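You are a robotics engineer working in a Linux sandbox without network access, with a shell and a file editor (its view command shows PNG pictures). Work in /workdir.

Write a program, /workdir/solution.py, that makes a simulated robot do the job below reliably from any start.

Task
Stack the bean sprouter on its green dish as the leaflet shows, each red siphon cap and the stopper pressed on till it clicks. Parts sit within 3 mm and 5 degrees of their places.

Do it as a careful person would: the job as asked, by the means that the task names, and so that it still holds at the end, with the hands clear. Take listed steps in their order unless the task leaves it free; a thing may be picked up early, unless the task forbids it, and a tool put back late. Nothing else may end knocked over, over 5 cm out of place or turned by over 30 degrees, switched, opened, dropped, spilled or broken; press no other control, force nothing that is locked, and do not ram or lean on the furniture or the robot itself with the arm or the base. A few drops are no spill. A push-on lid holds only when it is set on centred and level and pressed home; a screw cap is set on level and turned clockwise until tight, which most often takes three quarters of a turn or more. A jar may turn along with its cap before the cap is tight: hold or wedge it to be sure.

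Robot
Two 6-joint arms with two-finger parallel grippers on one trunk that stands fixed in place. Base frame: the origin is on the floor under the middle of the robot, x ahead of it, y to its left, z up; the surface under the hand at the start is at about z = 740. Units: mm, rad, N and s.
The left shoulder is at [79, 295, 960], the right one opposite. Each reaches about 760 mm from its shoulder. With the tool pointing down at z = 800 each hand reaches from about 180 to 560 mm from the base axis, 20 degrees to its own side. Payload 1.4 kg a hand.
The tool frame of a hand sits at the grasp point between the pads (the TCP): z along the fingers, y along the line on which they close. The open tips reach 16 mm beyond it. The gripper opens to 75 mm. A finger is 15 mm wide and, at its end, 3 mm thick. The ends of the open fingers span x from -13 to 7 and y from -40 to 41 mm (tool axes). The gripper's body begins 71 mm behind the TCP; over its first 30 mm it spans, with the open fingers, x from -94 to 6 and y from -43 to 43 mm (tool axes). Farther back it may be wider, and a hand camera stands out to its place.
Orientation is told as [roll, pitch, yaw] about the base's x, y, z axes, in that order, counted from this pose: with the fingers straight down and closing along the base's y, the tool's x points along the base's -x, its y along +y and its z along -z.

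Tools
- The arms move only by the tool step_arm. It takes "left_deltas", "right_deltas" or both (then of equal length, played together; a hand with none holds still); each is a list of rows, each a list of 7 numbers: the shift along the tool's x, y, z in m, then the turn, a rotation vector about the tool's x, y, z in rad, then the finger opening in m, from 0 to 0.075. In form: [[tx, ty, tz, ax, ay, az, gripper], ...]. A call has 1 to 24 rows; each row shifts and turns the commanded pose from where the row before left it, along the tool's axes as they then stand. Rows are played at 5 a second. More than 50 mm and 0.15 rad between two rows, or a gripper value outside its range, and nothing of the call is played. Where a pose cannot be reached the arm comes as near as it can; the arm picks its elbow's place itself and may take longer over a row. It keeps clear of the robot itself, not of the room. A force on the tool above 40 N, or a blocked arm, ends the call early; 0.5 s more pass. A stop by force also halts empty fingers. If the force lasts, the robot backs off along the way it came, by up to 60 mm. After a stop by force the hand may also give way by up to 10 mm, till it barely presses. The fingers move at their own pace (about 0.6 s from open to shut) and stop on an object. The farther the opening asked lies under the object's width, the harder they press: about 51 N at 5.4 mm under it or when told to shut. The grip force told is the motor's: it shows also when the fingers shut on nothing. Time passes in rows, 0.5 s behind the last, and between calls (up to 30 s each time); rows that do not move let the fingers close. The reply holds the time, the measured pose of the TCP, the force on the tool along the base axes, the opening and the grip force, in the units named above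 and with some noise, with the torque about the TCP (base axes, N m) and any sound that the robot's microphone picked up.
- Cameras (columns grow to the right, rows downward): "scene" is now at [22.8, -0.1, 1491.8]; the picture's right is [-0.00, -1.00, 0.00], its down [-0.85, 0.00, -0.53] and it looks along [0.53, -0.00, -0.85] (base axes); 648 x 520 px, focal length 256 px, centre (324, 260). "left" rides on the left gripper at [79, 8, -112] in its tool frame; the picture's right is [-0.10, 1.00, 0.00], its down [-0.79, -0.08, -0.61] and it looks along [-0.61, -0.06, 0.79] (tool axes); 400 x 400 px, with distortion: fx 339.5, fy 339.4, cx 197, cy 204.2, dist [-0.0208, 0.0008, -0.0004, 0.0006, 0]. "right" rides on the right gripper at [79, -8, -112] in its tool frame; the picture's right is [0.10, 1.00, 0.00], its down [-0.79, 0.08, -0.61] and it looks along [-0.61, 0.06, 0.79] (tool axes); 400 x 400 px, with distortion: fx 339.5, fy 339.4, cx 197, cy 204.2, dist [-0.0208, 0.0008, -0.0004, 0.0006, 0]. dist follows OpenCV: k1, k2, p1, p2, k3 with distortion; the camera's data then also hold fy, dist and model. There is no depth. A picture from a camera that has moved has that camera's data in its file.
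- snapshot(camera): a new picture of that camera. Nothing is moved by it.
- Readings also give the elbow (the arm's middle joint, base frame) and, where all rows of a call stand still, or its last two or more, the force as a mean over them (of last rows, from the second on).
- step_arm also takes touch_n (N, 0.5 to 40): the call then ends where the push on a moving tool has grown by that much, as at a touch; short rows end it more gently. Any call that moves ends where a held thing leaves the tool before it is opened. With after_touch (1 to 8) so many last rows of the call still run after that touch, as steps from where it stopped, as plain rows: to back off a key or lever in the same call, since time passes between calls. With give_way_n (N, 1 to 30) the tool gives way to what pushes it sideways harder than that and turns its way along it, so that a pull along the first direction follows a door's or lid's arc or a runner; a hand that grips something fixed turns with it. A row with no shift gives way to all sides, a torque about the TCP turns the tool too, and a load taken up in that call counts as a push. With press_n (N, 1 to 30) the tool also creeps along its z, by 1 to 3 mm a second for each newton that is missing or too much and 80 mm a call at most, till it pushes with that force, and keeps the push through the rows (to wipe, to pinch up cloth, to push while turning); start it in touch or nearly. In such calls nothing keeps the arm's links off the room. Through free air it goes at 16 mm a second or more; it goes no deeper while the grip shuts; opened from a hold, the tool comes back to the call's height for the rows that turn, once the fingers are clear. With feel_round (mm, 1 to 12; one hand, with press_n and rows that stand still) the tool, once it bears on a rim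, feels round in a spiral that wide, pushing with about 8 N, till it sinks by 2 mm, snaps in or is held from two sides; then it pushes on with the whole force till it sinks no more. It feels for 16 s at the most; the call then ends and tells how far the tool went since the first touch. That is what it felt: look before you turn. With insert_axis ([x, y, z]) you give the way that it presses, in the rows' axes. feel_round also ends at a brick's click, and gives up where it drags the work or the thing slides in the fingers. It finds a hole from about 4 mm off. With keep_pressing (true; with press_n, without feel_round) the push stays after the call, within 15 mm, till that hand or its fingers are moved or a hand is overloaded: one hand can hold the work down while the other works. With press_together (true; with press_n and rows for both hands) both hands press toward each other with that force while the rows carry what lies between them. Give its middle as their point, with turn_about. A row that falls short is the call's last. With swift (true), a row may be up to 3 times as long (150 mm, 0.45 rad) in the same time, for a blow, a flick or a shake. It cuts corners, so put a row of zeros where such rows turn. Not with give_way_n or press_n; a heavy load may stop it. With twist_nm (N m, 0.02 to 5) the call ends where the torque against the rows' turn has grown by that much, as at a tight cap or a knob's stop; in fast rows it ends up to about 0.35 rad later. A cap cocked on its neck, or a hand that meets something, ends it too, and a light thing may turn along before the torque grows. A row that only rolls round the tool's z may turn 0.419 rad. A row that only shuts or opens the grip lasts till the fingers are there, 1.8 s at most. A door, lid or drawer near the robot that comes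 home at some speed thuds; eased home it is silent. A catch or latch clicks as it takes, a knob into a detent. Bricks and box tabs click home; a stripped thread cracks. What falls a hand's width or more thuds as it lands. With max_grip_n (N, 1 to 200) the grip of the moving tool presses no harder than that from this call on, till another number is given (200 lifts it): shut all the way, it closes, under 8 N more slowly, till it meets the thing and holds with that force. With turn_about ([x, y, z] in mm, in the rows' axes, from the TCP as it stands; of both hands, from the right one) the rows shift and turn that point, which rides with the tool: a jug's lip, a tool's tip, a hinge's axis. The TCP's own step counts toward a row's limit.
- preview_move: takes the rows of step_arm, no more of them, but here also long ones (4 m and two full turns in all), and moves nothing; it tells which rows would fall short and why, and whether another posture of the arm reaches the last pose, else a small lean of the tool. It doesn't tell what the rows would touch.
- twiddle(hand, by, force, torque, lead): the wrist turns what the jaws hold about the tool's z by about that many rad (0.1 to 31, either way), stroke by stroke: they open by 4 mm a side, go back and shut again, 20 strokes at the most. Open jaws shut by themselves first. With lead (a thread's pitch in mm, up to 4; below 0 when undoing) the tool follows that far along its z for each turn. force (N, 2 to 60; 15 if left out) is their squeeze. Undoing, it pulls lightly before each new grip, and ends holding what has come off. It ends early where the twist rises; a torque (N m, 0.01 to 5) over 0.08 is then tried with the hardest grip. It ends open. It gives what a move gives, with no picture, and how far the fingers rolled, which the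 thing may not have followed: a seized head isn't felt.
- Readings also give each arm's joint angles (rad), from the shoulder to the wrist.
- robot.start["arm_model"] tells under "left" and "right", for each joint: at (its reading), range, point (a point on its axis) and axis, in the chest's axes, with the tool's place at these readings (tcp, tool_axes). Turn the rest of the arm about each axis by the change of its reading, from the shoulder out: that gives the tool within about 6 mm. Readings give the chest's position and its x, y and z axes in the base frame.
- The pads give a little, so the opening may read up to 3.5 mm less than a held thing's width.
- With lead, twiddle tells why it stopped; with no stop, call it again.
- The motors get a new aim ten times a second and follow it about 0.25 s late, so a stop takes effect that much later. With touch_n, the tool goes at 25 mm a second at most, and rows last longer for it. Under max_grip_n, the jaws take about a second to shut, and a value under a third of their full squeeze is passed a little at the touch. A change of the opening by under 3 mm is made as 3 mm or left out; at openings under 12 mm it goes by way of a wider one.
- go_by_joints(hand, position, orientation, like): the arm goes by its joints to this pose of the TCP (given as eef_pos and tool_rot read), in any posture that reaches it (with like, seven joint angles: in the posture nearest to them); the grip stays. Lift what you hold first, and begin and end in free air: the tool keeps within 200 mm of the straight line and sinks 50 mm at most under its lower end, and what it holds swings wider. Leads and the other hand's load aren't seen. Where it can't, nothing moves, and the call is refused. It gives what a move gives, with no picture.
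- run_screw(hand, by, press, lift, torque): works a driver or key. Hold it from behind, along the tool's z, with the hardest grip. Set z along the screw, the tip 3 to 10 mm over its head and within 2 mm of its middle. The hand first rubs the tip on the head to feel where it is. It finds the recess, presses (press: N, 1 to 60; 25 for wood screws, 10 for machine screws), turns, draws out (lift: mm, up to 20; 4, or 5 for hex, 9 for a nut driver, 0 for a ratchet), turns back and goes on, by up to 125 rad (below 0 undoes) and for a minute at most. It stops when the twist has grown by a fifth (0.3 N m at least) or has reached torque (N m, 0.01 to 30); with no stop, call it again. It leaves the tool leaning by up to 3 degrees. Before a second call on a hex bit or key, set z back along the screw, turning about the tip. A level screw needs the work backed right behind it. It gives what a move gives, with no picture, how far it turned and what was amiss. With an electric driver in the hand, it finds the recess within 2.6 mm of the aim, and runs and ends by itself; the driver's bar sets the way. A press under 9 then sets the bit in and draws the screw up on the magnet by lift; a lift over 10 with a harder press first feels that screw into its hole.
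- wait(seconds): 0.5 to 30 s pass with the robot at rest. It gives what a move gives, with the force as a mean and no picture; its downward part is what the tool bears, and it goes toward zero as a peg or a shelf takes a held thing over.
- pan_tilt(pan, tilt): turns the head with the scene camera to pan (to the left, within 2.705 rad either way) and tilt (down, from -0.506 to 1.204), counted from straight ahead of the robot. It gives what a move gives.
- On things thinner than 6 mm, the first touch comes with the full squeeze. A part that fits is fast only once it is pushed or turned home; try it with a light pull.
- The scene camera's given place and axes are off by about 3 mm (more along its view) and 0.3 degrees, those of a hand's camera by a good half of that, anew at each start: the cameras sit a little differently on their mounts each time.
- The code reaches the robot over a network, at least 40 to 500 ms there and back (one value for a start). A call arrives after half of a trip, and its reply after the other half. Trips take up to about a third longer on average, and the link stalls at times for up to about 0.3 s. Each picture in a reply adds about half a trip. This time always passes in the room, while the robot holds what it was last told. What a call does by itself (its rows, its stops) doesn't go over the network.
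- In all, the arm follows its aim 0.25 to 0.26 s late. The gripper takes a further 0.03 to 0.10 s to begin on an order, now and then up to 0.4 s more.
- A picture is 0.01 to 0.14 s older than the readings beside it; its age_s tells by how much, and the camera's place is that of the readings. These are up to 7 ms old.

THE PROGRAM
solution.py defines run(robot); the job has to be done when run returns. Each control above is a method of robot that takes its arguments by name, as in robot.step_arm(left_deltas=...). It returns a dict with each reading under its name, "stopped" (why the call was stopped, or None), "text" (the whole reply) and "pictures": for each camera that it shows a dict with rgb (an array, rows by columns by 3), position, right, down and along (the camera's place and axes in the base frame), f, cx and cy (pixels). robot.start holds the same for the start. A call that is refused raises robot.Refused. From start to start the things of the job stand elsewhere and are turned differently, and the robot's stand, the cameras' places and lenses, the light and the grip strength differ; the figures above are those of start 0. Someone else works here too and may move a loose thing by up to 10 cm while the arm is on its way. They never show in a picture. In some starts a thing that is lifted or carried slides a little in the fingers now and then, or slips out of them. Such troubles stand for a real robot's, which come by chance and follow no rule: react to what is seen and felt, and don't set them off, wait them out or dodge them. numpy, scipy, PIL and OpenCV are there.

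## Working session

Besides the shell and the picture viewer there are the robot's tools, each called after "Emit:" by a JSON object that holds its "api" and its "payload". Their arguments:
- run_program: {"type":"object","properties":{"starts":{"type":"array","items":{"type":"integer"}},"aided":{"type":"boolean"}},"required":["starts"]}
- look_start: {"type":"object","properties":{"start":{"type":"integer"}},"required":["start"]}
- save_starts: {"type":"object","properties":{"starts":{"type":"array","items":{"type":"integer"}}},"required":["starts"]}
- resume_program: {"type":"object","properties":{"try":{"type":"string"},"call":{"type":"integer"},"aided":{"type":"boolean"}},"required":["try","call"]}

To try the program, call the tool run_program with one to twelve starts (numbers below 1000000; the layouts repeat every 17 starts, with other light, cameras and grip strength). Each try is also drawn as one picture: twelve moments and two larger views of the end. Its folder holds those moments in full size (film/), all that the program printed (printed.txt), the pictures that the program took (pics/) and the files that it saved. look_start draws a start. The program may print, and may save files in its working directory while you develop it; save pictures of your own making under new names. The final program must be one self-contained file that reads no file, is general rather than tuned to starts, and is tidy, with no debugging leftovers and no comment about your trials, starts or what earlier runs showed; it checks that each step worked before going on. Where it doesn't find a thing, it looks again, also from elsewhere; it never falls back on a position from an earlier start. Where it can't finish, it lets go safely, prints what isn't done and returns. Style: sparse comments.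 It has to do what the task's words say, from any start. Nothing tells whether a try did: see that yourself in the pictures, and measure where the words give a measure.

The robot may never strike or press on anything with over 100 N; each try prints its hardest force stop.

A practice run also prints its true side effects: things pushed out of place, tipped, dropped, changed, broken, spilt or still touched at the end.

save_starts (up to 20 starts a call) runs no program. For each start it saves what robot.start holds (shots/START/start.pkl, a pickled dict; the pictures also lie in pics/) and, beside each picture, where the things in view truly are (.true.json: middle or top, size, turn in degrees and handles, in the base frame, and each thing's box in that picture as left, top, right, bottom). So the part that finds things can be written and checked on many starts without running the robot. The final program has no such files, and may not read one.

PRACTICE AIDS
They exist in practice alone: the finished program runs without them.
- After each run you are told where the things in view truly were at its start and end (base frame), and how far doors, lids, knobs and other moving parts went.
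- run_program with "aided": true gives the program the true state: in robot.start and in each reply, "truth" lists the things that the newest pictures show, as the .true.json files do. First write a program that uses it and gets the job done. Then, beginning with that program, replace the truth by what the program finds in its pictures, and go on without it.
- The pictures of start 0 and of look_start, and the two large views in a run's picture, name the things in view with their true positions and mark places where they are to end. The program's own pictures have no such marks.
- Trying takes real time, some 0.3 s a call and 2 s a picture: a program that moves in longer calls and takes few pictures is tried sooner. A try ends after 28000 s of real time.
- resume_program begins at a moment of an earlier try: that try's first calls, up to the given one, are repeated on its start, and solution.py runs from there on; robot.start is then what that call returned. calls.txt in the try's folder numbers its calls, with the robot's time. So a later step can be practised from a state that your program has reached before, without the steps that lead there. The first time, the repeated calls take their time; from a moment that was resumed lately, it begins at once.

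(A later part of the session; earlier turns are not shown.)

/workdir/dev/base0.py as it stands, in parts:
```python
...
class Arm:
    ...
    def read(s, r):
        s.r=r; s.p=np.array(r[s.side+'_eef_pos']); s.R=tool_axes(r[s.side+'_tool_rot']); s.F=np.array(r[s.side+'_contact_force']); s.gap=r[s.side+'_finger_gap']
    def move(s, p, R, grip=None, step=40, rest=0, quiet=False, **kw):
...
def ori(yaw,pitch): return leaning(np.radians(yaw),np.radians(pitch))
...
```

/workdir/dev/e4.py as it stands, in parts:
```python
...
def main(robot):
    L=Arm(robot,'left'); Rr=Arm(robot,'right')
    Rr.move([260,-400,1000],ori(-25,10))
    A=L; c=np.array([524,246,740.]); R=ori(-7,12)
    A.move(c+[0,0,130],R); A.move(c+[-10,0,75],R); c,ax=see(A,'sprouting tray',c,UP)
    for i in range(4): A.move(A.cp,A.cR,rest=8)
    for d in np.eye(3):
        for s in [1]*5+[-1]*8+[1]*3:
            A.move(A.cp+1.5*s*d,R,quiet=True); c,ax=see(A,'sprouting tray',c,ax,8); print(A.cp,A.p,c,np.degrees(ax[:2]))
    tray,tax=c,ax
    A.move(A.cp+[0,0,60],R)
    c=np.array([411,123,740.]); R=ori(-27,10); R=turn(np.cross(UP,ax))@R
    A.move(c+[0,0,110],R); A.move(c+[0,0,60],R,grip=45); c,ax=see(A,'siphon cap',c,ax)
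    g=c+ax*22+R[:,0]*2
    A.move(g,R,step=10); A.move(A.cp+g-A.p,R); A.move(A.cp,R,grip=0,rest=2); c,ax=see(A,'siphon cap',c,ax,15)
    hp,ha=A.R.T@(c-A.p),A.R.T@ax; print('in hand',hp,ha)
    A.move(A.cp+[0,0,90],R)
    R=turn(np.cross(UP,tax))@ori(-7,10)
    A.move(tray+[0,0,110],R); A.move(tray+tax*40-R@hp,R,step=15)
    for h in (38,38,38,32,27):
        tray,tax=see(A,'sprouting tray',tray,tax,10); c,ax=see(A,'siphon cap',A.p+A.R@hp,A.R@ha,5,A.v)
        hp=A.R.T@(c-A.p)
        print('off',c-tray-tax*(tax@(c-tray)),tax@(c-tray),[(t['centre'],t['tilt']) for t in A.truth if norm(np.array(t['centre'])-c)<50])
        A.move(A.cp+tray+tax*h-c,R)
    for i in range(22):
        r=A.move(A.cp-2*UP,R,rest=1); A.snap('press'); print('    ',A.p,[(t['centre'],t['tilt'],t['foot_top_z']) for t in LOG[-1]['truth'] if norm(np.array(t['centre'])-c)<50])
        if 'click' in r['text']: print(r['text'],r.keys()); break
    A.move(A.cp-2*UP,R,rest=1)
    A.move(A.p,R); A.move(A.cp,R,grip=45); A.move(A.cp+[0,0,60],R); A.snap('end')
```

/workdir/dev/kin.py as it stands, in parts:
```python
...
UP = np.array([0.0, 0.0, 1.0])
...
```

```bash
cd /workdir/runs; head -n 100 006_start8/printed.txt | cut -c1-170
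```

```text
right cmd [ 260. -400. 1000.] err [-2.5  1.8  0.2] dq [ 3.5  -7.28  5.17  6.58  2.99  5.07] F [-0.2 -0.5 -1.3] gap 75.0 []
left cmd [524. 246. 870.] err [-1.8 -0.8  2.5] dq [ 3.91 -0.82 -8.7  16.94  5.46  2.03] F [-10.5   1.7  -1.5] gap 75.0 []
left cmd [514. 246. 815.] err [1.8 0.4 4.5] dq [  1.22   1.38 -21.29  20.32   6.88  -0.6 ] F [ 3.7 -0.7  0.6] gap 75.0 []
left cmd [514. 246. 815.] err [1.7 0.  4.5] dq [  2.09   1.17 -20.92  20.16   7.06   0.26] F [ 1.6 -0.4  1.9] gap 75.0 []
left cmd [514. 246. 815.] err [1.6 0.  4.3] dq [  2.12   1.03 -19.83  19.21   7.06   0.29] F [ 1.  -0.9  1.3] gap 75.0 []
left cmd [514. 246. 815.] err [1.5 0.  4.2] dq [  2.15   0.76 -18.92  18.58   7.07   0.31] F [ 0.  -0.7  1.3] gap 75.0 []
left cmd [514. 246. 815.] err [1.5 0.1 4.1] dq [  1.94   2.83 -22.29  21.87   7.03   0.1 ] F [ 0.7  0.  -0.3] gap 75.0 []
[515.5 246.  815. ] [515.  246.1 818.6] [527.44 245.   738.69] [-0.35 -0.88]
[517. 246. 815.] [515.5 245.9 817.6] [527.25 244.8  738.83] [-0.36 -0.91]
[518.5 246.  815. ] [518.4 245.9 816.9] [527.52 245.17 738.78] [-0.36 -0.89]
[520. 246. 815.] [520.1 245.9 817.7] [527.27 245.25 738.33] [-0.34 -0.9 ]
[521.5 246.  815. ] [521.8 245.8 817. ] [527.27 245.39 738.87] [-0.35 -0.89]
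[520. 246. 815.] [521.4 246.4 816.1] [527.56 245.4  738.96] [-0.39 -0.9 ]
[518.5 246.  815. ] [518.4 246.8 813.2] [527.7  245.05 739.16] [-0.43 -0.89]
[517. 246. 815.] [516.4 246.4 812.1] [527.8  245.09 739.18] [-0.44 -0.86]
[515.5 246.  815. ] [514.1 246.5 811.6] [527.45 244.9  739.15] [-0.4  -0.86]
[514. 246. 815.] [512.8 245.1 812.5] [527.75 244.38 739.26] [-0.41 -0.86]
[512.5 246.  815. ] [512.  246.3 811.5] [527.36 244.41 739.2 ] [-0.42 -0.87]
[511. 246. 815.] [510.5 246.4 811.8] [527.41 244.32 739.13] [-0.41 -0.86]
[509.5 246.  815. ] [509.1 246.9 812.9] [527.56 244.45 739.14] [-0.42 -0.85]
[511. 246. 815.] [509.2 246.8 813.1] [527.53 244.27 739.06] [-0.42 -0.85]
[512.5 246.  815. ] [512.  247.  815.5] [527.5  244.82 738.95] [-0.38 -0.83]
[514. 246. 815.] [513.2 246.3 816.7] [527.47 244.45 738.89] [-0.37 -0.87]
[514.  247.5 815. ] [514.4 247.7 816.6] [527.39 245.37 738.91] [-0.38 -0.89]
[514. 249. 815.] [514.5 249.1 816.2] [527.43 245.42 738.77] [-0.39 -0.9 ]
[514.  250.5 815. ] [514.5 250.7 816.4] [527.3  245.22 738.67] [-0.36 -0.92]
[514. 252. 815.] [514.8 252.  816.6] [527.56 245.04 738.77] [-0.35 -0.85]
[514.  253.5 815. ] [514.8 253.5 816.4] [527.34 245.19 738.46] [-0.35 -0.9 ]
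[514. 252. 815.] [514.7 253.6 816.5] [527.34 244.76 738.54] [-0.34 -0.88]
[514.  250.5 815. ] [514.6 252.3 816.3] [527.31 243.71 738.67] [-0.35 -0.88]
[514. 249. 815.] [514.6 251.7 816.2] [527.26 243.19 738.64] [-0.35 -0.88]
[514.  247.5 815. ] [514.2 250.1 816.4] [526.95 243.02 738.72] [-0.32 -0.89]
[514. 246. 815.] [514.2 248.7 816.2] [526.97 243.34 738.86] [-0.35 -0.93]
[514.  244.5 815. ] [514.1 247.1 816.1] [527.02 243.01 738.86] [-0.36 -0.9 ]
[514. 243. 815.] [513.7 244.4 816. ] [527.53 243.73 739.17] [-0.41 -0.89]
[514.  241.5 815. ] [513.4 243.1 816. ] [527.38 243.07 738.95] [-0.38 -0.89]
[514. 243. 815.] [513.6 244.  815.9] [527.39 243.96 738.96] [-0.37 -0.9 ]
[514.  244.5 815. ] [513.6 244.9 816.1] [527.52 244.91 738.94] [-0.36 -0.92]
[514. 246. 815.] [513.6 245.4 816. ] [527.5  245.27 738.85] [-0.36 -0.92]
[514.  246.  816.5] [513.  245.5 816.3] [527.58 245.27 738.89] [-0.37 -0.9 ]
[514. 246. 818.] [513.  245.5 816.3] [527.52 245.23 738.88] [-0.33 -0.9 ]
[514.  246.  819.5] [512.6 245.3 816.6] [527.55 245.09 739.05] [-0.38 -0.89]
[514. 246. 821.] [512.1 245.  817.7] [527.56 245.18 739.18] [-0.4  -0.92]
[514.  246.  822.5] [511.9 246.1 817.8] [527.59 245.18 739.26] [-0.41 -0.92]
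[514. 246. 821.] [511.8 245.9 817.5] [527.56 245.05 739.13] [-0.39 -0.92]
[514.  246.  819.5] [511.9 245.9 817.4] [527.61 245.12 739.06] [-0.4  -0.91]
[514. 246. 818.] [512.4 245.9 817.3] [527.54 245.08 738.97] [-0.39 -0.91]
[514.  246.  816.5] [513.4 246.6 817.6] [527.66 245.13 738.84] [-0.41 -0.87]
[514. 246. 815.] [513.8 246.5 817.2] [527.55 244.99 738.81] [-0.37 -0.88]
[514.  246.  813.5] [513.4 246.  815.8] [527.45 244.87 738.8 ] [-0.37 -0.9 ]
[514. 246. 812.] [513.  246.1 814.1] [527.43 244.72 738.94] [-0.37 -0.91]
[514.  246.  810.5] [513.7 246.5 813.4] [527.62 244.65 739.08] [-0.41 -0.88]
[514. 246. 812.] [513.1 245.8 813.2] [527.24 244.5  738.66] [-0.38 -0.91]
[514.  246.  813.5] [514.4 246.5 815.8] [527.46 245.08 738.93] [-0.37 -0.92]
[514. 246. 815.] [514.3 245.6 815.7] [527.64 245.27 739.28] [-0.42 -0.91]
left cmd [514. 246. 875.] err [-0.7  1.3 -3.9] dq [-1.87  6.93  3.48 -2.98  1.69 -1.67] F [ 5.5 -1.2 -0.3] gap 75.0 []
left cmd [411. 123. 850.] err [-1.2  1.  -0.6] dq [-1.49  0.48  1.82  3.51 -2.03 -2.16] F [ 7.2 -2.5 -0.2] gap 75.0 []
left cmd [411. 123. 800.] err [-0.8  0.1  3.5] dq [ -0.76 -12.59   5.49   2.92  -4.1   -2.42] F [ 0.3 -1.2  1.6] gap 45.1 []
left cmd [411.92 108.02 768.43] err [-1.52  1.58  0.97] dq [-2.94 -6.63  7.54  1.7  -4.88 -6.53] F [-0.1 -0.1  1.3] gap 45.1 []
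left cmd [413.44 106.44 767.46] err [-1.24  0.86  0.24] dq [-1.71 -4.72  7.57 -2.22 -4.62 -5.32] F [-2.7  1.   0.5] gap 45.1 []
left cmd [413.44 106.44 767.46] err [-0.14  0.36  0.54] dq [-0.52 -1.42  0.04  2.26  0.44  0.78] F [ 1.4 -0.1  0.3] gap 0.0 []
in hand [ 8.28 -7.11 24.32] [-0.15  0.09 -0.98]
left cmd [413.44 106.44 857.46] err [-0.64  1.16 -4.76] dq [-2.13 10.75  2.68 -3.62 -1.12 -0.77] F [-1.5  1.3 -2.2] gap 0.0 []
left cmd [527.64 245.27 849.28] err [ 0.46 -0.77 -2.38] dq [ 1.23  3.12  3.91 -8.19 -0.96 -0.62] F [-11.2   0.9  -1.4] gap 0.0 []
left cmd [531.93 250.81 804.8 ] err [ 1.67 -0.71  3.2 ] dq [ 1.79 -5.29 -3.23  0.35  2.21  0.94] F [ 8.5 -0.7  1.4] gap 0.0 []
off [-2.12 -2.66 -0.06] 42.82258592337837 [([524.0, 246.0, 762.0], 0)]
left cmd [534.08 253.55 800.03] err [-1.58  0.45  0.37] dq [ 0.47 -4.79  7.55  0.04  3.5   1.58] F [-8.4  0.4 -0.1] gap 0.0 []
off [ 0.27 -3.49 -0.05] 34.303357347556876 [([524.0, 246.0, 762.0], 0)]
left cmd [533.79 256.98 803.78] err [-1.39  1.02 -2.98] dq [-0.37  2.48  7.68 -5.42  4.42  0.74] F [-7.1  0.  -0.4] gap 0.0 []
off [ 2.08 -2.43 -0.02] 32.38333062872224 [([524.0, 246.0, 762.0], 0)]
left cmd [531.68 259.33 809.42] err [-0.38 -0.03 -4.62] dq [ 1.6  11.8  -2.97 -2.08  4.84  2.66] F [ 0.5 -0.3 -1.2] gap 0.0 []
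off [-3.67 -0.18 -0.03] 38.769125808541325 [([524.0, 246.0, 762.0], 0)]
left cmd [535.39 259.61 802.68] err [-0.29 -0.41  2.72] dq [ 2.9  -8.43  4.73  0.41  6.79  3.99] F [-8.2  0.  -0.5] gap 0.0 []
off [-1.98  1.08  0.01] 44.80848753166709 [([524.0, 246.0, 762.0], 0)]
left cmd [537.47 258.8  784.87] err [0.83 0.7  4.13] dq [ 0.43 -8.49 -0.88  4.05  6.28  1.57] F [ 4.7 -0.6  1.3] gap 0.0 []
left cmd [537.47 258.8  782.87] err [1.43 0.5  3.73] dq [ 0.72 -7.42 -1.25  1.34  6.09  0.89] F [ 0.9 -0.5  0.7] gap 0.0 []
     [538.9 259.3 786.6] [([524.0, 246.0, 762.0], 0, [740.0, 784.0])]
left cmd [537.47 258.8  780.87] err [0.53 0.8  4.03] dq [ 0.28 -9.91  2.26  2.33  6.25  1.43] F [ 0.6 -0.9  0.4] gap 0.0 []
     [538.  259.6 784.9] [([524.0, 246.0, 762.0], 0, [740.0, 784.0])]
left cmd [537.47 258.8  778.87] err [-0.17  0.8   3.13] dq [  0.43 -10.67   7.48  -1.13   6.31   1.56] F [ 1.3 -0.2  0.2] gap 0.0 []
     [537.3 259.6 782. ] [([524.0, 246.0, 762.0], 0, [740.0, 784.0])]
left cmd [537.47 258.8  776.87] err [0.03 0.7  3.83] dq [  0.58 -11.96   7.03  -0.4    6.31   1.72] F [-0.5  0.   1.3] gap 0.0 []
     [537.5 259.5 780.7] [([524.0, 246.0, 762.0], 0, [740.0, 784.0])]
left cmd [537.47 258.8  774.87] err [0.33 0.8  3.73] dq [  0.32 -10.56   4.78   0.45   6.26   1.47] F [ 0.9 -0.3  1.2] gap 0.0 []
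     [537.8 259.6 778.6] [([524.0, 246.0, 762.0], 0, [740.0, 784.0])]
left cmd [537.47 258.8  772.87] err [0.53 0.9  3.43] dq [ 0.08 -9.3   3.62  0.35  6.21  1.23] F [-0.3 -0.4  0.4] gap 0.0 []
     [538.  259.7 776.3] [([524.0, 246.0, 762.0], 0, [740.0, 784.0])]
left cmd [537.47 258.8  770.87] err [0.73 0.8  3.03] dq [ 0.25 -7.78  2.38  0.08  6.24  1.39] F [-0.3 -0.7  0.5] gap 0.0 []
     [538.2 259.6 773.9] [([524.0, 246.0, 762.0], 0, [740.0, 784.0])]
left cmd [537.47 258.8  768.87] err [0.03 1.2  2.73] dq [ -0.43 -10.61   9.13  -3.86   6.12   0.73] F [-5.2  0.3  0.8] gap 0.0 []
     [537.5 260.  771.6] [([524.0, 246.0, 762.0], 0, [740.0, 784.0])]
left cmd [537.47 258.8  766.87] err [0.63 1.1  3.23] dq [-0.34 -8.79  3.5  -0.04  6.14  0.81] F [-0.4  0.3  1.6] gap 0.0 []
     [538.1 259.9 770.1] [([524.0, 246.0, 762.0], 0, [740.0, 784.0])]
left cmd [537.47 258.8  764.87] err [0.73 1.1  2.63] dq [-0.36 -7.4   3.34 -1.28  6.13  0.8 ] F [-0.5 -0.4  0.1] gap 0.0 []
     [538.2 259.9 767.5] [([524.0, 246.0, 762.0], 0, [740.0, 784.0])]
left cmd [537.47 258.8  762.87] err [0.93 1.2  3.03] dq [-0.6  -7.29  1.43  0.51  6.09  0.56] F [0.5 0.3 0.7] gap 0.0 []
     [538.4 260.  765.9] [([524.0, 246.0, 762.0], 0, [740.0, 784.0])]
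left cmd [537.47 258.8  760.87] err [1.03 0.9  3.43] dq [-0.04 -9.61  4.28 -2.    6.13  1.13] F [-0.2  0.5  1.9] gap 0.0 []
     [538.5 259.7 764.3] [([524.0, 246.0, 762.0], 0, [740.0, 784.0])]
left cmd [537.47 258.8  758.87] err [1.13 1.   5.43] dq [ -0.26 -12.72   1.85   3.54   6.09   0.91] F [ 0.8 -1.1  1.6] gap 0.0 []
```

```bash
cd /workdir/dev; python3 - <<'E'
s=open('e4.py').read()
i=s.index("    for i in range(4): A.move"); j=s.index("    tray,tax=c,ax")
s=s[:i]+s[j:]
s=s.replace("c=np.array([411,123,740.]); R=ori(-27,10)","c=np.array([341,86,740.]); R=ori(-37,10)")
s=s.replace("for i in range(22):\n        r=A.move(A.cp-2*UP","for i in range(30):\n        r=A.move(A.cp-3*UP")
s=s.replace("(38,38,38,32,27)","(42,39,36,33,30,27)").replace("tray+tax*40","tray+tax*44")
open('e4.py','w').write(s)
E
(cat kin.py; tail -n +2 vis0.py; cat base0.py e4.py) > ../solution.py
```

```text
(no output)
```

Emit:
{"api": "run_program", "payload": {"starts": [8], "aided": true}}

```text
start 8: the program ran to its end; ended at 80 s after 92 calls; force stops 0; side effects: none; picture: runs/007_start8/film.png
truly, at the start (base frame, mm): sprouter dish middle [547.0, 52.0, 760.0], turned -67.0 degrees; sprouting tray middle [302.0, 242.0, 762.0], turned -5.0 degrees; sprouting tray middle [524.0, 246.0, 762.0], turned 26.0 degrees; sprouting tray middle [523.0, -254.0, 762.0], turned 92.0 degrees; sprouter lid middle [344.0, -228.0, 753.0], turned 73.0 degrees; siphon cap middle [300.0, -63.0, 751.0], turned -117.0 degrees; siphon cap middle [411.0, 123.0, 751.0], turned 31.0 degrees; siphon cap middle [341.0, 86.0, 751.0], turned 129.0 degrees; sprouter stopper middle [361.0, -23.0, 752.0], turned 164.0 degrees; squeezer strainer middle [340.0, -400.0, 754.0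], turned -90.0 degrees; squeezer cover middle [530.0, -410.0, 777.0], turned -90.0 degrees; lemon cone middle [310.0, -510.0, 765.0], turned -90.0 degrees
truly, at the end (base frame, mm): sprouter dish middle [547.0, 52.0, 760.0], turned -67.0 degrees; sprouting tray middle [302.0, 242.0, 762.0], turned -5.0 degrees; sprouting tray middle [531.0, 245.0, 762.0], turned 26.0 degrees; sprouting tray middle [523.0, -254.0, 762.0], turned 92.0 degrees; sprouter lid middle [344.0, -228.0, 753.0], turned 73.0 degrees; siphon cap middle [300.0, -63.0, 751.0], turned -117.0 degrees; siphon cap middle [411.0, 123.0, 751.0], turned 31.0 degrees; siphon cap middle [531.0, 245.0, 759.0], turned 160.0 degrees; sprouter stopper middle [361.0, -23.0, 752.0], turned 164.0 degrees; squeezer strainer middle [340.0, -400.0, 754.0], turned -90.0 degrees; lemon cone middle [310.0, -510.0, 765.0], turned -90.0 degrees; squeezer jug middle [430.0, -520.0, 774.0], turned -90.0 degrees; lime cone middle [310.0, -600.0, 757.0], turned -90.0 degrees; bean sprouter leaflet middle [776.0, 19.0, 873.0], turned -92.0 degrees; squeezer cover middle [530.0, -410.0, 777.0], turned -90.0 degrees
9.92] dq [ -2.53 -96.   -30.63 120.8    0.02  -2.41] F [-5.3  1.8 19.7] gap 20.0 []
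     [525.8 244.6 767.6] [([531.0, 245.0, 762.0], 0, [740.0, 784.0]), ([531.0, 245.0, 759.0], 1, [747.0, 770.0])]
left cmd [523.33 243.61 714.68] err [ 2.67  0.99 52.72] dq [  -2.56 -103.54  -28.13  123.84   -0.18   -3.41] F [-7.3  1.4 20.9] gap 20.0 []
     [526.  244.6 767.4] [([531.0, 245.0, 762.0], 0, [740.0, 784.0]), ([531.0, 245.0, 759.0], 1, [747.0, 770.0])]
left cmd [523.33 243.61 711.68] err [ 3.07  1.09 55.52] dq [  -2.86 -106.39  -34.74  135.28   -0.23   -3.72] F [-8.3 -0.1 21. ] gap 20.0 []
     [526.4 244.7 767.2] [([531.0, 245.0, 762.0], 0, [740.0, 784.0]), ([531.0, 245.0, 759.0], 1, [747.0, 770.0])]
left cmd [523.33 243.61 708.68] err [ 3.37  1.39 58.42] dq [  -3.56 -111.99  -36.42  142.56   -0.36   -4.4 ] F [-9.1  0.4 22.1] gap 20.0 []
     [526.7 245.  767.1] [([532.0, 245.0, 762.0], 0, [740.0, 784.0]), ([531.0, 245.0, 759.0], 1, [747.0, 770.0])]
left cmd [523.33 243.61 705.68] err [ 3.87  1.39 61.32] dq [  -3.68 -116.7   -39.84  150.68   -0.38   -4.52] F [-7.8  0.1 22.6] gap 20.0 []
     [527.2 245.  767. ] [([532.0, 245.0, 762.0], 0, [740.0, 784.0]), ([532.0, 245.0, 759.0], 1, [747.0, 770.0])]
left cmd [523.33 243.61 702.68] err [ 4.17  0.89 64.22] dq [  -2.73 -122.03  -42.03  158.22   -0.21   -3.59] F [-8.1  1.1 23.8] gap 20.0 []
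     [527.5 244.5 766.9] [([532.0, 245.0, 762.0], 0, [740.0, 784.0]), ([532.0, 245.0, 759.0], 1, [747.0, 770.0])]
left cmd [523.33 243.61 699.68] err [ 4.57  1.29 66.92] dq [  -3.66 -125.11  -47.71  168.96   -0.37   -4.5 ] F [-7.7  0.1 24.5] gap 20.0 []
     [527.9 244.9 766.6] [([533.0, 245.0, 762.0], 0, [740.0, 784.0]), ([532.0, 245.0, 759.0], 1, [747.0, 770.0])]
left cmd [523.33 243.61 696.68] err [ 4.97  1.49 69.72] dq [  -4.22 -130.32  -49.68  176.17   -0.11   -3.09] F [-6.9  1.  25.9] gap 20.0 []
     [528.3 245.1 766.4] [([533.0, 245.0, 762.0], 0, [740.0, 784.0]), ([533.0, 245.0, 759.0], 1, [747.0, 770.0])]
left cmd [523.33 243.61 694.68] err [ 5.27  1.09 71.82] dq [  -3.42 -134.89  -49.84  179.88   -0.33   -4.27] F [-8.1  1.  26.8] gap 20.0 []
left cmd [528.6 244.7 766.5] err [-1.9 -1.   4.1] dq [  2.77 -13.24   8.07   6.39   0.43  -0.14] F [-6.4  1.7 -0.3] gap 20.0 []
left cmd [528.6 244.7 766.5] err [-1.9  0.   4.3] dq [  0.67 -12.03   4.88  10.36   0.42  -0.25] F [-1.3 -0.7  0.2] gap 44.9 []
left cmd [528.6 244.7 826.5] err [ 0.4  1.7 -6. ] dq [ -3.43  20.44 -13.23   3.97   0.08  -2.32] F [ 3.4 -1.6 -2.3] gap 44.9 []
```

```bash
cd /workdir/runs; tail -n +9 007_start8/printed.txt | cut -c1-170 | head -64
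```

```text
left cmd [337.88  85.   762.4 ] err [-0.08  0.7   1.9 ] dq [-2.7  -3.96 -3.09 10.43 -2.93 -1.04] F [ 0.9 -0.9  1. ] gap 20.0 []
in hand [-1.08 -2.24 22.84] [-0.15  0.03 -0.99]
left cmd [337.88  85.   852.4 ] err [-0.38  0.9  -1.2 ] dq [-2.57  5.21 -2.28  4.43 -3.3  -2.87] F [ 1.1  0.2 -1.7] gap 20.0 []
left cmd [527.41 244.96 848.67] err [-0.41  0.84  1.43] dq [-0.56 -7.17  7.25 -3.01  0.91 -8.34] F [-10.5   1.1  -1.3] gap 20.0 []
left cmd [522.25 246.77 804.98] err [3.85 0.73 4.32] dq [ -2.22   4.28 -25.85  15.69  -0.7   -6.03] F [ 0.2 -1.1  2.5] gap 20.0 []
off [3.49 0.68 0.04] 47.676916911345444 [([524.0, 246.0, 762.0], 0), ([530.0, 247.0, 797.0], 1)]
left cmd [518.8  246.18 799.26] err [ 0.4   1.62 -0.06] dq [ -3.19   9.34 -17.06  15.83  -0.74  -7.  ] F [ 1.8 -0.1  0.5] gap 20.0 []
off [-3.36  1.47 -0.  ] 37.97438358729743 [([524.0, 246.0, 762.0], 0), ([523.0, 247.0, 787.0], 0)]
left cmd [522.16 244.7  800.29] err [0.74 2.5  1.51] dq [-4.79 -1.18 -4.09  4.35  0.07 -7.58] F [-10.8   1.5   1.3] gap 20.0 []
off [0.85 0.67 0.02] 41.26480115981284 [([524.0, 246.0, 762.0], 0), ([527.0, 247.0, 790.0], 1)]
left cmd [521.34 244.11 795.01] err [2.16 1.09 3.19] dq [ -2.26  -0.14 -13.1    9.38   0.7   -4.11] F [ 0.5 -0.2  1.9] gap 20.0 []
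off [2.17 0.45 0.02] 36.88508395666632 [([524.0, 246.0, 762.0], 0), ([528.0, 247.0, 786.0], 1)]
left cmd [519.21 243.73 791.1 ] err [-0.71  1.77  0.2 ] dq [-3.26  0.09 -0.97  5.   -0.63 -6.08] F [ 2.1 -0.2  0.2] gap 20.0 []
off [-2.94  0.64 -0.01] 29.905145271519668 [([524.0, 246.0, 762.0], 0), ([523.0, 247.0, 779.0], 1)]
left cmd [522.14 243.09 791.21] err [-1.14  2.81 -0.01] dq [-5.34 -5.02  9.48 -3.35 -0.66 -6.16] F [-10.5   2.1   1.3] gap 20.0 []
off [-1.15 -0.45 -0.02] 31.546166240546924 [([524.0, 246.0, 762.0], 0), ([526.0, 246.0, 780.0], 1)]
left cmd [523.33 243.61 786.68] err [-1.73  1.49  0.42] dq [-2.41 -2.3   2.6   5.84 -0.3  -4.26] F [-4.2  1.4 -0.5] gap 20.0 []
left cmd [523.33 243.61 783.68] err [-1.53  1.39  2.42] dq [-2.26 -6.64  2.36  8.44 -0.28 -4.11] F [-3.   0.5  1.1] gap 20.0 []
     [521.8 245.  786.1] [([524.0, 246.0, 762.0], 0, [740.0, 784.0]), ([526.0, 246.0, 774.0], 1, [763.0, 786.0])]
left cmd [523.33 243.61 780.68] err [-1.43  1.29  5.32] dq [ -2.08 -10.86  -1.94  16.96  -0.25  -3.93] F [0.1 0.3 2. ] gap 20.0 []
     [521.9 244.9 786. ] [([524.0, 246.0, 762.0], 0, [740.0, 784.0]), ([526.0, 246.0, 774.0], 1, [763.0, 786.0])]
left cmd [523.33 243.61 777.68] err [-2.13  1.29  3.42] dq [-1.86 -4.72 -5.5  20.36 -0.37 -4.71] F [-1.3  1.   1.4] gap 20.0 []
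     [521.2 244.9 781.1] [([526.0, 246.0, 762.0], 0, [740.0, 784.0]), ([526.0, 246.0, 769.0], 0, [757.0, 781.0])]
left cmd [523.33 243.61 774.68] err [0.27 1.59 4.32] dq [-3.14 -5.73 -7.5  14.36 -0.44 -4.98] F [0.5 0.3 0.5] gap 20.0 []
     [523.6 245.2 779. ] [([528.0, 246.0, 762.0], 0, [740.0, 784.0]), ([528.0, 246.0, 767.0], 1, [756.0, 779.0])]
left cmd [523.33 243.61 771.68] err [-0.03  1.09  3.02] dq [-2.03 -4.65 -4.03  9.83 -0.25 -3.88] F [0.6 0.3 0. ] gap 20.0 []
     [523.3 244.7 774.7] [([528.0, 246.0, 762.0], 0, [740.0, 784.0]), ([528.0, 246.0, 763.0], 1, [751.0, 775.0])]
left cmd [523.33 243.61 768.68] err [0.57 1.49 3.42] dq [-2.67 -5.19 -4.7   9.04  0.64 -4.51] F [0.1 0.5 0.2] gap 20.0 []
     [523.9 245.1 772.1] [([528.0, 246.0, 762.0], 0, [740.0, 784.0]), ([528.0, 246.0, 760.0], 1, [748.0, 772.0])]
left cmd [523.33 243.61 765.68] err [0.67 1.49 5.92] dq [-2.72 -9.21 -7.74 16.11  0.8  -3.58] F [-2.9  1.3  2.2] gap 20.0 []
     [524.  245.1 771.6] [([528.0, 246.0, 762.0], 0, [740.0, 784.0]), ([529.0, 246.0, 760.0], 1, [748.0, 772.0])]
left cmd [523.33 243.61 762.68] err [0.77 1.39 8.82] dq [ -2.54 -13.97 -11.07  24.21   0.84  -3.4 ] F [-1.8  0.2  4.3] gap 20.0 []
     [524.1 245.  771.5] [([528.0, 246.0, 762.0], 0, [740.0, 784.0]), ([529.0, 246.0, 760.0], 1, [748.0, 772.0])]
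left cmd [523.33 243.61 759.68] err [ 0.87  1.39 11.62] dq [ -2.57 -18.7  -14.05  31.91   0.83  -3.43] F [ 0.7 -1.   4.6] gap 20.0 []
     [524.2 245.  771.3] [([528.0, 246.0, 762.0], 0, [740.0, 784.0]), ([529.0, 246.0, 760.0], 1, [748.0, 772.0])]
left cmd [523.33 243.61 756.68] err [ 0.97  1.39 14.52] dq [ -2.59 -23.69 -16.96  39.81   0.83  -3.45] F [ 1.1 -0.2  5.3] gap 20.0 []
     [524.3 245.  771.2] [([528.0, 246.0, 762.0], 0, [740.0, 784.0]), ([529.0, 246.0, 760.0], 1, [748.0, 771.0])]
left cmd [523.33 243.61 753.68] err [ 0.97  1.39 17.32] dq [ -2.59 -31.   -14.97  43.13   0.82  -3.45] F [0.3 0.  5.8] gap 20.0 []
     [524.3 245.  771. ] [([528.0, 246.0, 762.0], 0, [740.0, 784.0]), ([529.0, 246.0, 760.0], 1, [748.0, 771.0])]
left cmd [523.33 243.61 750.68] err [ 0.87  1.49 19.92] dq [ -2.77 -36.51 -15.61  49.27   0.79  -3.63] F [-1.6  0.5  7.1] gap 20.0 []
     [524.2 245.1 770.6] [([529.0, 246.0, 762.0], 0, [740.0, 784.0]), ([529.0, 246.0, 760.0], 1, [748.0, 771.0])]
left cmd [523.33 243.61 747.68] err [ 0.97  1.39 22.72] dq [ -2.59 -41.52 -18.05  56.73   0.82  -3.45] F [-0.6  0.   8.8] gap 20.0 []
     [524.3 245.  770.4] [([529.0, 246.0, 762.0], 0, [740.0, 784.0]), ([529.0, 246.0, 760.0], 1, [748.0, 771.0])]
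left cmd [523.33 243.61 744.68] err [ 1.07  1.39 25.62] dq [ -2.62 -46.85 -20.32  64.33   0.82  -3.48] F [-2.2  0.1  9.8] gap 20.0 []
     [524.4 245.  770.3] [([529.0, 246.0, 762.0], 0, [740.0, 784.0]), ([529.0, 246.0, 760.0], 1, [748.0, 771.0])]
left cmd [523.33 243.61 741.68] err [ 1.47  1.49 28.42] dq [ -3.3  -51.91 -22.7   70.77  -0.12  -3.17] F [ 0.6  0.7 10.5] gap 20.0 []
     [524.8 245.1 770.1] [([529.0, 246.0, 762.0], 0, [740.0, 784.0]), ([529.0, 246.0, 760.0], 1, [748.0, 771.0])]
left cmd [523.33 243.61 738.68] err [ 1.57  1.29 31.32] dq [ -2.92 -57.29 -24.86  78.32  -0.05  -2.79] F [-0.6  0.7 11.3] gap 20.0 []
     [524.9 244.9 770. ] [([529.0, 246.0, 762.0], 0, [740.0, 784.0]), ([529.0, 246.0, 760.0], 1, [748.0, 771.0])]
left cmd [523.33 243.61 735.68] err [ 1.67  0.59 33.82] dq [ -1.45 -63.84 -23.06  81.06  -0.15  -3.31] F [-1.8  0.3 13.6] gap 20.0 []
     [525.  244.2 769.5] [([529.0, 246.0, 762.0], 0, [740.0, 784.0]), ([530.0, 246.0, 760.0], 1, [748.0, 771.0])]
left cmd [523.33 243.61 732.68] err [ 1.87  0.79 36.62] dq [ -1.91 -69.01 -25.19  88.36  -0.24  -3.76] F [-4.9  0.5 12.9] gap 20.0 []
     [525.2 244.4 769.3] [([529.0, 246.0, 762.0], 0, [740.0, 784.0]), ([530.0, 246.0, 759.0], 1, [748.0, 771.0])]
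left cmd [523.33 243.61 729.68] err [ 1.97  1.49 39.42] dq [ -3.43 -74.89 -25.95  95.01  -0.15  -3.29] F [-5.9  0.6 14.4] gap 20.0 []
     [525.3 245.1 769.1] [([530.0, 246.0, 762.0], 0, [740.0, 784.0]), ([530.0, 246.0, 759.0], 1, [748.0, 771.0])]
left cmd [523.33 243.61 726.68] err [ 1.77  1.09 41.72] dq [ -2.56 -80.66 -24.78  99.62   0.01  -2.43] F [-3.6  0.8 14.8] gap 20.0 ['heard: snap']
     [525.1 244.7 768.4] [([530.0, 246.0, 762.0], 0, [740.0, 784.0]), ([530.0, 246.0, 759.0], 1, [747.0, 770.0])]
left cmd [523.33 243.61 723.68] err [ 2.07  1.39 44.42] dq [ -3.25 -85.54 -27.04 106.75  -0.12  -3.12] F [-6.7  0.6 16.8] gap 20.0 []
     [525.4 245.  768.1] [([530.0, 246.0, 762.0], 0, [740.0, 784.0]), ([530.0, 246.0, 759.0], 1, [747.0, 770.0])]
left cmd [523.33 243.61 720.68] err [ 2.27  1.19 47.32] dq [ -2.89 -91.   -29.05 114.22  -0.05  -2.76] F [-6.7 -0.1 16.7] gap 20.0 []
     [525.6 244.8 768. ] [([531.0, 245.0, 762.0], 0, [740.0, 784.0]), ([530.0, 246.0, 759.0], 1, [747.0, 770.0])]
left cmd [523.33 243.61 717.68] err [ 2.47  0.99 49.92] dq [ -2.53 -96.   -30.63 120.8    0.02  -2.41] F [-5.3  1.8 19.7] gap 20.0 []
     [525.8 244.6 767.6] [([531.0, 245.0, 762.0], 0, [740.0, 784.0]), ([531.0, 245.0, 759.0], 1, [747.0, 770.0])]
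left cmd [523.33 243.61 714.68] err [ 2.67  0.99 52.72] dq [  -2.56 -103.54  -28.13  123.84   -0.18   -3.41] F [-7.3  1.4 20.9] gap 20.0 []
```

```bash
cd /workdir; ls; ls dev runs shots; cat dev/kin.py; cat dev/base0.py
```

```text
dev
m0.png
m1.png
pics
runs
shots
solution.py
start0
t1.py
dev:
base0.py
e1.py
e2.py
e3.py
e4.py
fits.pkl
kin.py
mont.py
t2.py
t3.py
t4.py
t5.py
t6.py
t7.py
t8.py
vis0.py

runs:
002_start15
003_start15
004_start13
004_start9
005_start8
006_start8
007_start8

shots:
0
1
10
11
12
13
14
15
16
2
3
4
5
6
7
8
9
import cv2
import numpy as np
from scipy import ndimage
from scipy.spatial.transform import Rotation

UP = np.array([0.0, 0.0, 1.0])
DOWN_AXES = np.diag([-1.0, 1.0, -1.0])
JOINTS = [0, 1, 3, 4, 5, 6]


def norm(v):
    return float(np.linalg.norm(v))


def unit(v):
    return v / np.linalg.norm(v, axis=-1, keepdims=True)


def turn(vector):
    return cv2.Rodrigues(np.asarray(vector, float))[0]


def turn_of(matrix):
    return Rotation.from_matrix(matrix).as_rotvec()


def tool_axes(rpy):
    return Rotation.from_euler("xyz", rpy).as_matrix() @ DOWN_AXES


def leaning(yaw, pitch):
    """Tool axes with level jaws, the fingers leaning by pitch toward the heading yaw."""
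    return turn([0, 0, yaw]) @ turn([0, -pitch, 0]) @ DOWN_AXES


def angle_about(axis, a, b):
    a, b = a - axis * (axis @ a), b - axis * (axis @ b)
    return np.arctan2(np.linalg.det([axis, a, b]), a @ b)


class Chain:
    """Closed-form kinematics of one arm, built from the robot's arm model."""

    def __init__(self, start, side):
        model = start["arm_model"][side]
        chest = np.array(start["chest position"])
        self.at = np.array(model["at"])[JOINTS]
        self.range = np.array(model["range"])[JOINTS]
        self.point = np.array(model["point"])[JOINTS] + chest
        self.axis = unit(np.array(model["axis"])[JOINTS])
        self.tcp = np.array(model["tcp"]) + chest
        self.axes = turn(turn_of(np.array(model["tool_axes"]).T))
        self.wrist = self.point[5] + self.axis[5] * (self.axis[5] @ (self.point[4] - self.point[5]))

    def forward(self, q):
        rot, shift = np.eye(3), np.zeros(3)
        for point, axis, angle in zip(self.point, self.axis, q - self.at):
            step = turn(axis * angle)
            shift, rot = shift + rot @ (point - step @ point), rot @ step
        return rot @ self.tcp + shift, rot @ self.axes

    def inverse(self, pos, axes):
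        """Joint angles for a pose, and the reach (mm) that the arm has to spare there."""
        a, p = self.axis, self.point
        rot = axes @ self.axes.T
        wrist = pos + rot @ (self.wrist - self.tcp)
        base = angle_about(a[0], self.wrist - p[0], wrist - p[0])
        back = turn(-a[0] * base)
        rot, wrist = back @ rot, p[0] + back @ (wrist - p[0])
        roll_axis = rot @ a[5]
        side = np.sign(np.linalg.det([a[1], a[4], a[5]]))
        swing = side * (np.arcsin(np.clip(a[1] @ roll_axis, -1, 1)) - np.arcsin(a[1] @ a[5]))
        swung = turn(a[4] * swing)
        pitch = angle_about(a[1], swung @ a[5], roll_axis)
        pitched = turn(a[1] * pitch)
        roll = angle_about(a[5], a[4], swung.T @ pitched.T @ rot @ a[4])
        span = wrist - pitched @ (self.wrist - p[3]) - p[1]
        upper, fore = p[2] - p[1], p[3] - p[2]
        cosine = (span @ span - upper @ upper - fore @ fore) / (2 * norm(upper) * norm(fore))
        bent = angle_about(a[1], upper, fore)
        elbow = np.sign(bent) * np.arccos(np.clip(cosine, -1, 0.97)) - bent
        shoulder = angle_about(a[1], upper + turn(a[1] * elbow) @ fore, span)
        q = self.at + [base, shoulder, elbow, pitch - shoulder - elbow, swing, roll]
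        q[5] = (q[5] + np.pi) % (2 * np.pi) - np.pi
        return q, norm(upper) + norm(fore) - norm(span)

    def slack(self, pos, axes):
        """How well a pose is reached, in mm of reach or its like in joint travel; below 0 it is not."""
        q, spare = self.inverse(pos, axes)
        travel = np.minimum(q - self.range[:, 0], self.range[:, 1] - q).min()
        return min(spare - 5, 200 * (travel - 0.03))

    def nearest(self, pos, axes):
        q = self.inverse(pos, axes)[0]
        return self.forward(np.clip(q, self.range[:, 0] + 0.03, self.range[:, 1] - 0.03))
import pickle
np.set_printoptions(suppress=True, precision=2, linewidth=200)
LOG=[]
class Arm:
    def __init__(s, robot, side):
        s.robot=robot; s.side=side; s.read(robot.start); s.cp=s.p.copy(); s.cR=s.R.copy(); s.grip=75; s.chain=Chain(robot.start,side)
    def read(s, r):
        s.r=r; s.p=np.array(r[s.side+'_eef_pos']); s.R=tool_axes(r[s.side+'_tool_rot']); s.F=np.array(r[s.side+'_contact_force']); s.gap=r[s.side+'_finger_gap']
    def move(s, p, R, grip=None, step=40, rest=0, quiet=False, **kw):
        if grip is not None: s.grip=grip
        p=np.array(p,float); w=turn_of(s.cR.T@R); n=int(max(1,np.ceil(norm(p-s.cp)/step),np.ceil(norm(w)/0.13)))
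        rows=[];p0,R0=s.cp,s.cR
        for i in range(1,n+1):
            pk,Rk=p0+(p-p0)*i/n,R0@turn(w*i/n)
            if s.chain.slack(pk,Rk)<0: pk,Rk=s.chain.nearest(pk,Rk); print('clip')
            rows.append([*(s.cR.T@(pk-s.cp)/1000),*turn_of(s.cR.T@Rk),s.grip/1000]); s.cp,s.cR=pk,Rk
        rows+=[[0]*6+[s.grip/1000]]*rest
        for i in range(0,len(rows),24):
            r=s.robot.step_arm(**{s.side+'_deltas':[[float(x) for x in a] for a in rows[i:i+24]]},**kw)
            if 'out of reach' in r['text']: print(r['text']); raise RuntimeError('reach')
        s.read(r)
        qc=s.chain.inverse(s.cp,s.cR)[0]; qm=s.chain.inverse(s.p,s.R)[0]
        LOG.append(dict(kind='move',side=s.side,cp=s.cp,cR=s.cR,p=s.p,R=s.R,qc=qc,qm=qm,r=r))
        extra=[l for l in r['text'].split('\n') if not l.startswith(('left_','right_','chest','head','clock')) and 'joints allow' not in l]
        if not quiet or extra: print(s.side,'cmd',s.cp,'err',s.p-s.cp,'dq',1000*(qm-qc),'F',s.F,'gap',s.gap,extra)
        if r['stopped']: s.cp=s.p.copy(); s.cR=s.R.copy()
        return r
    def snap(s,tag=''):
        r=s.robot.snapshot(camera=s.side); LOG.append(dict(kind='snap',side=s.side,p=s.p,R=s.R,gap=s.gap,pic=r['pictures'][s.side],truth=r.get('truth'),tag=tag)); return r
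def scene(robot):
    r=robot.snapshot(camera='scene'); LOG.append(dict(kind='scene',pic=r['pictures']['scene'],truth=r.get('truth'))); return r
def ori(yaw,pitch): return leaning(np.radians(yaw),np.radians(pitch))
def run(robot):
    try: main(robot)
    finally: pickle.dump(LOG,open('log.pkl','wb'))
```

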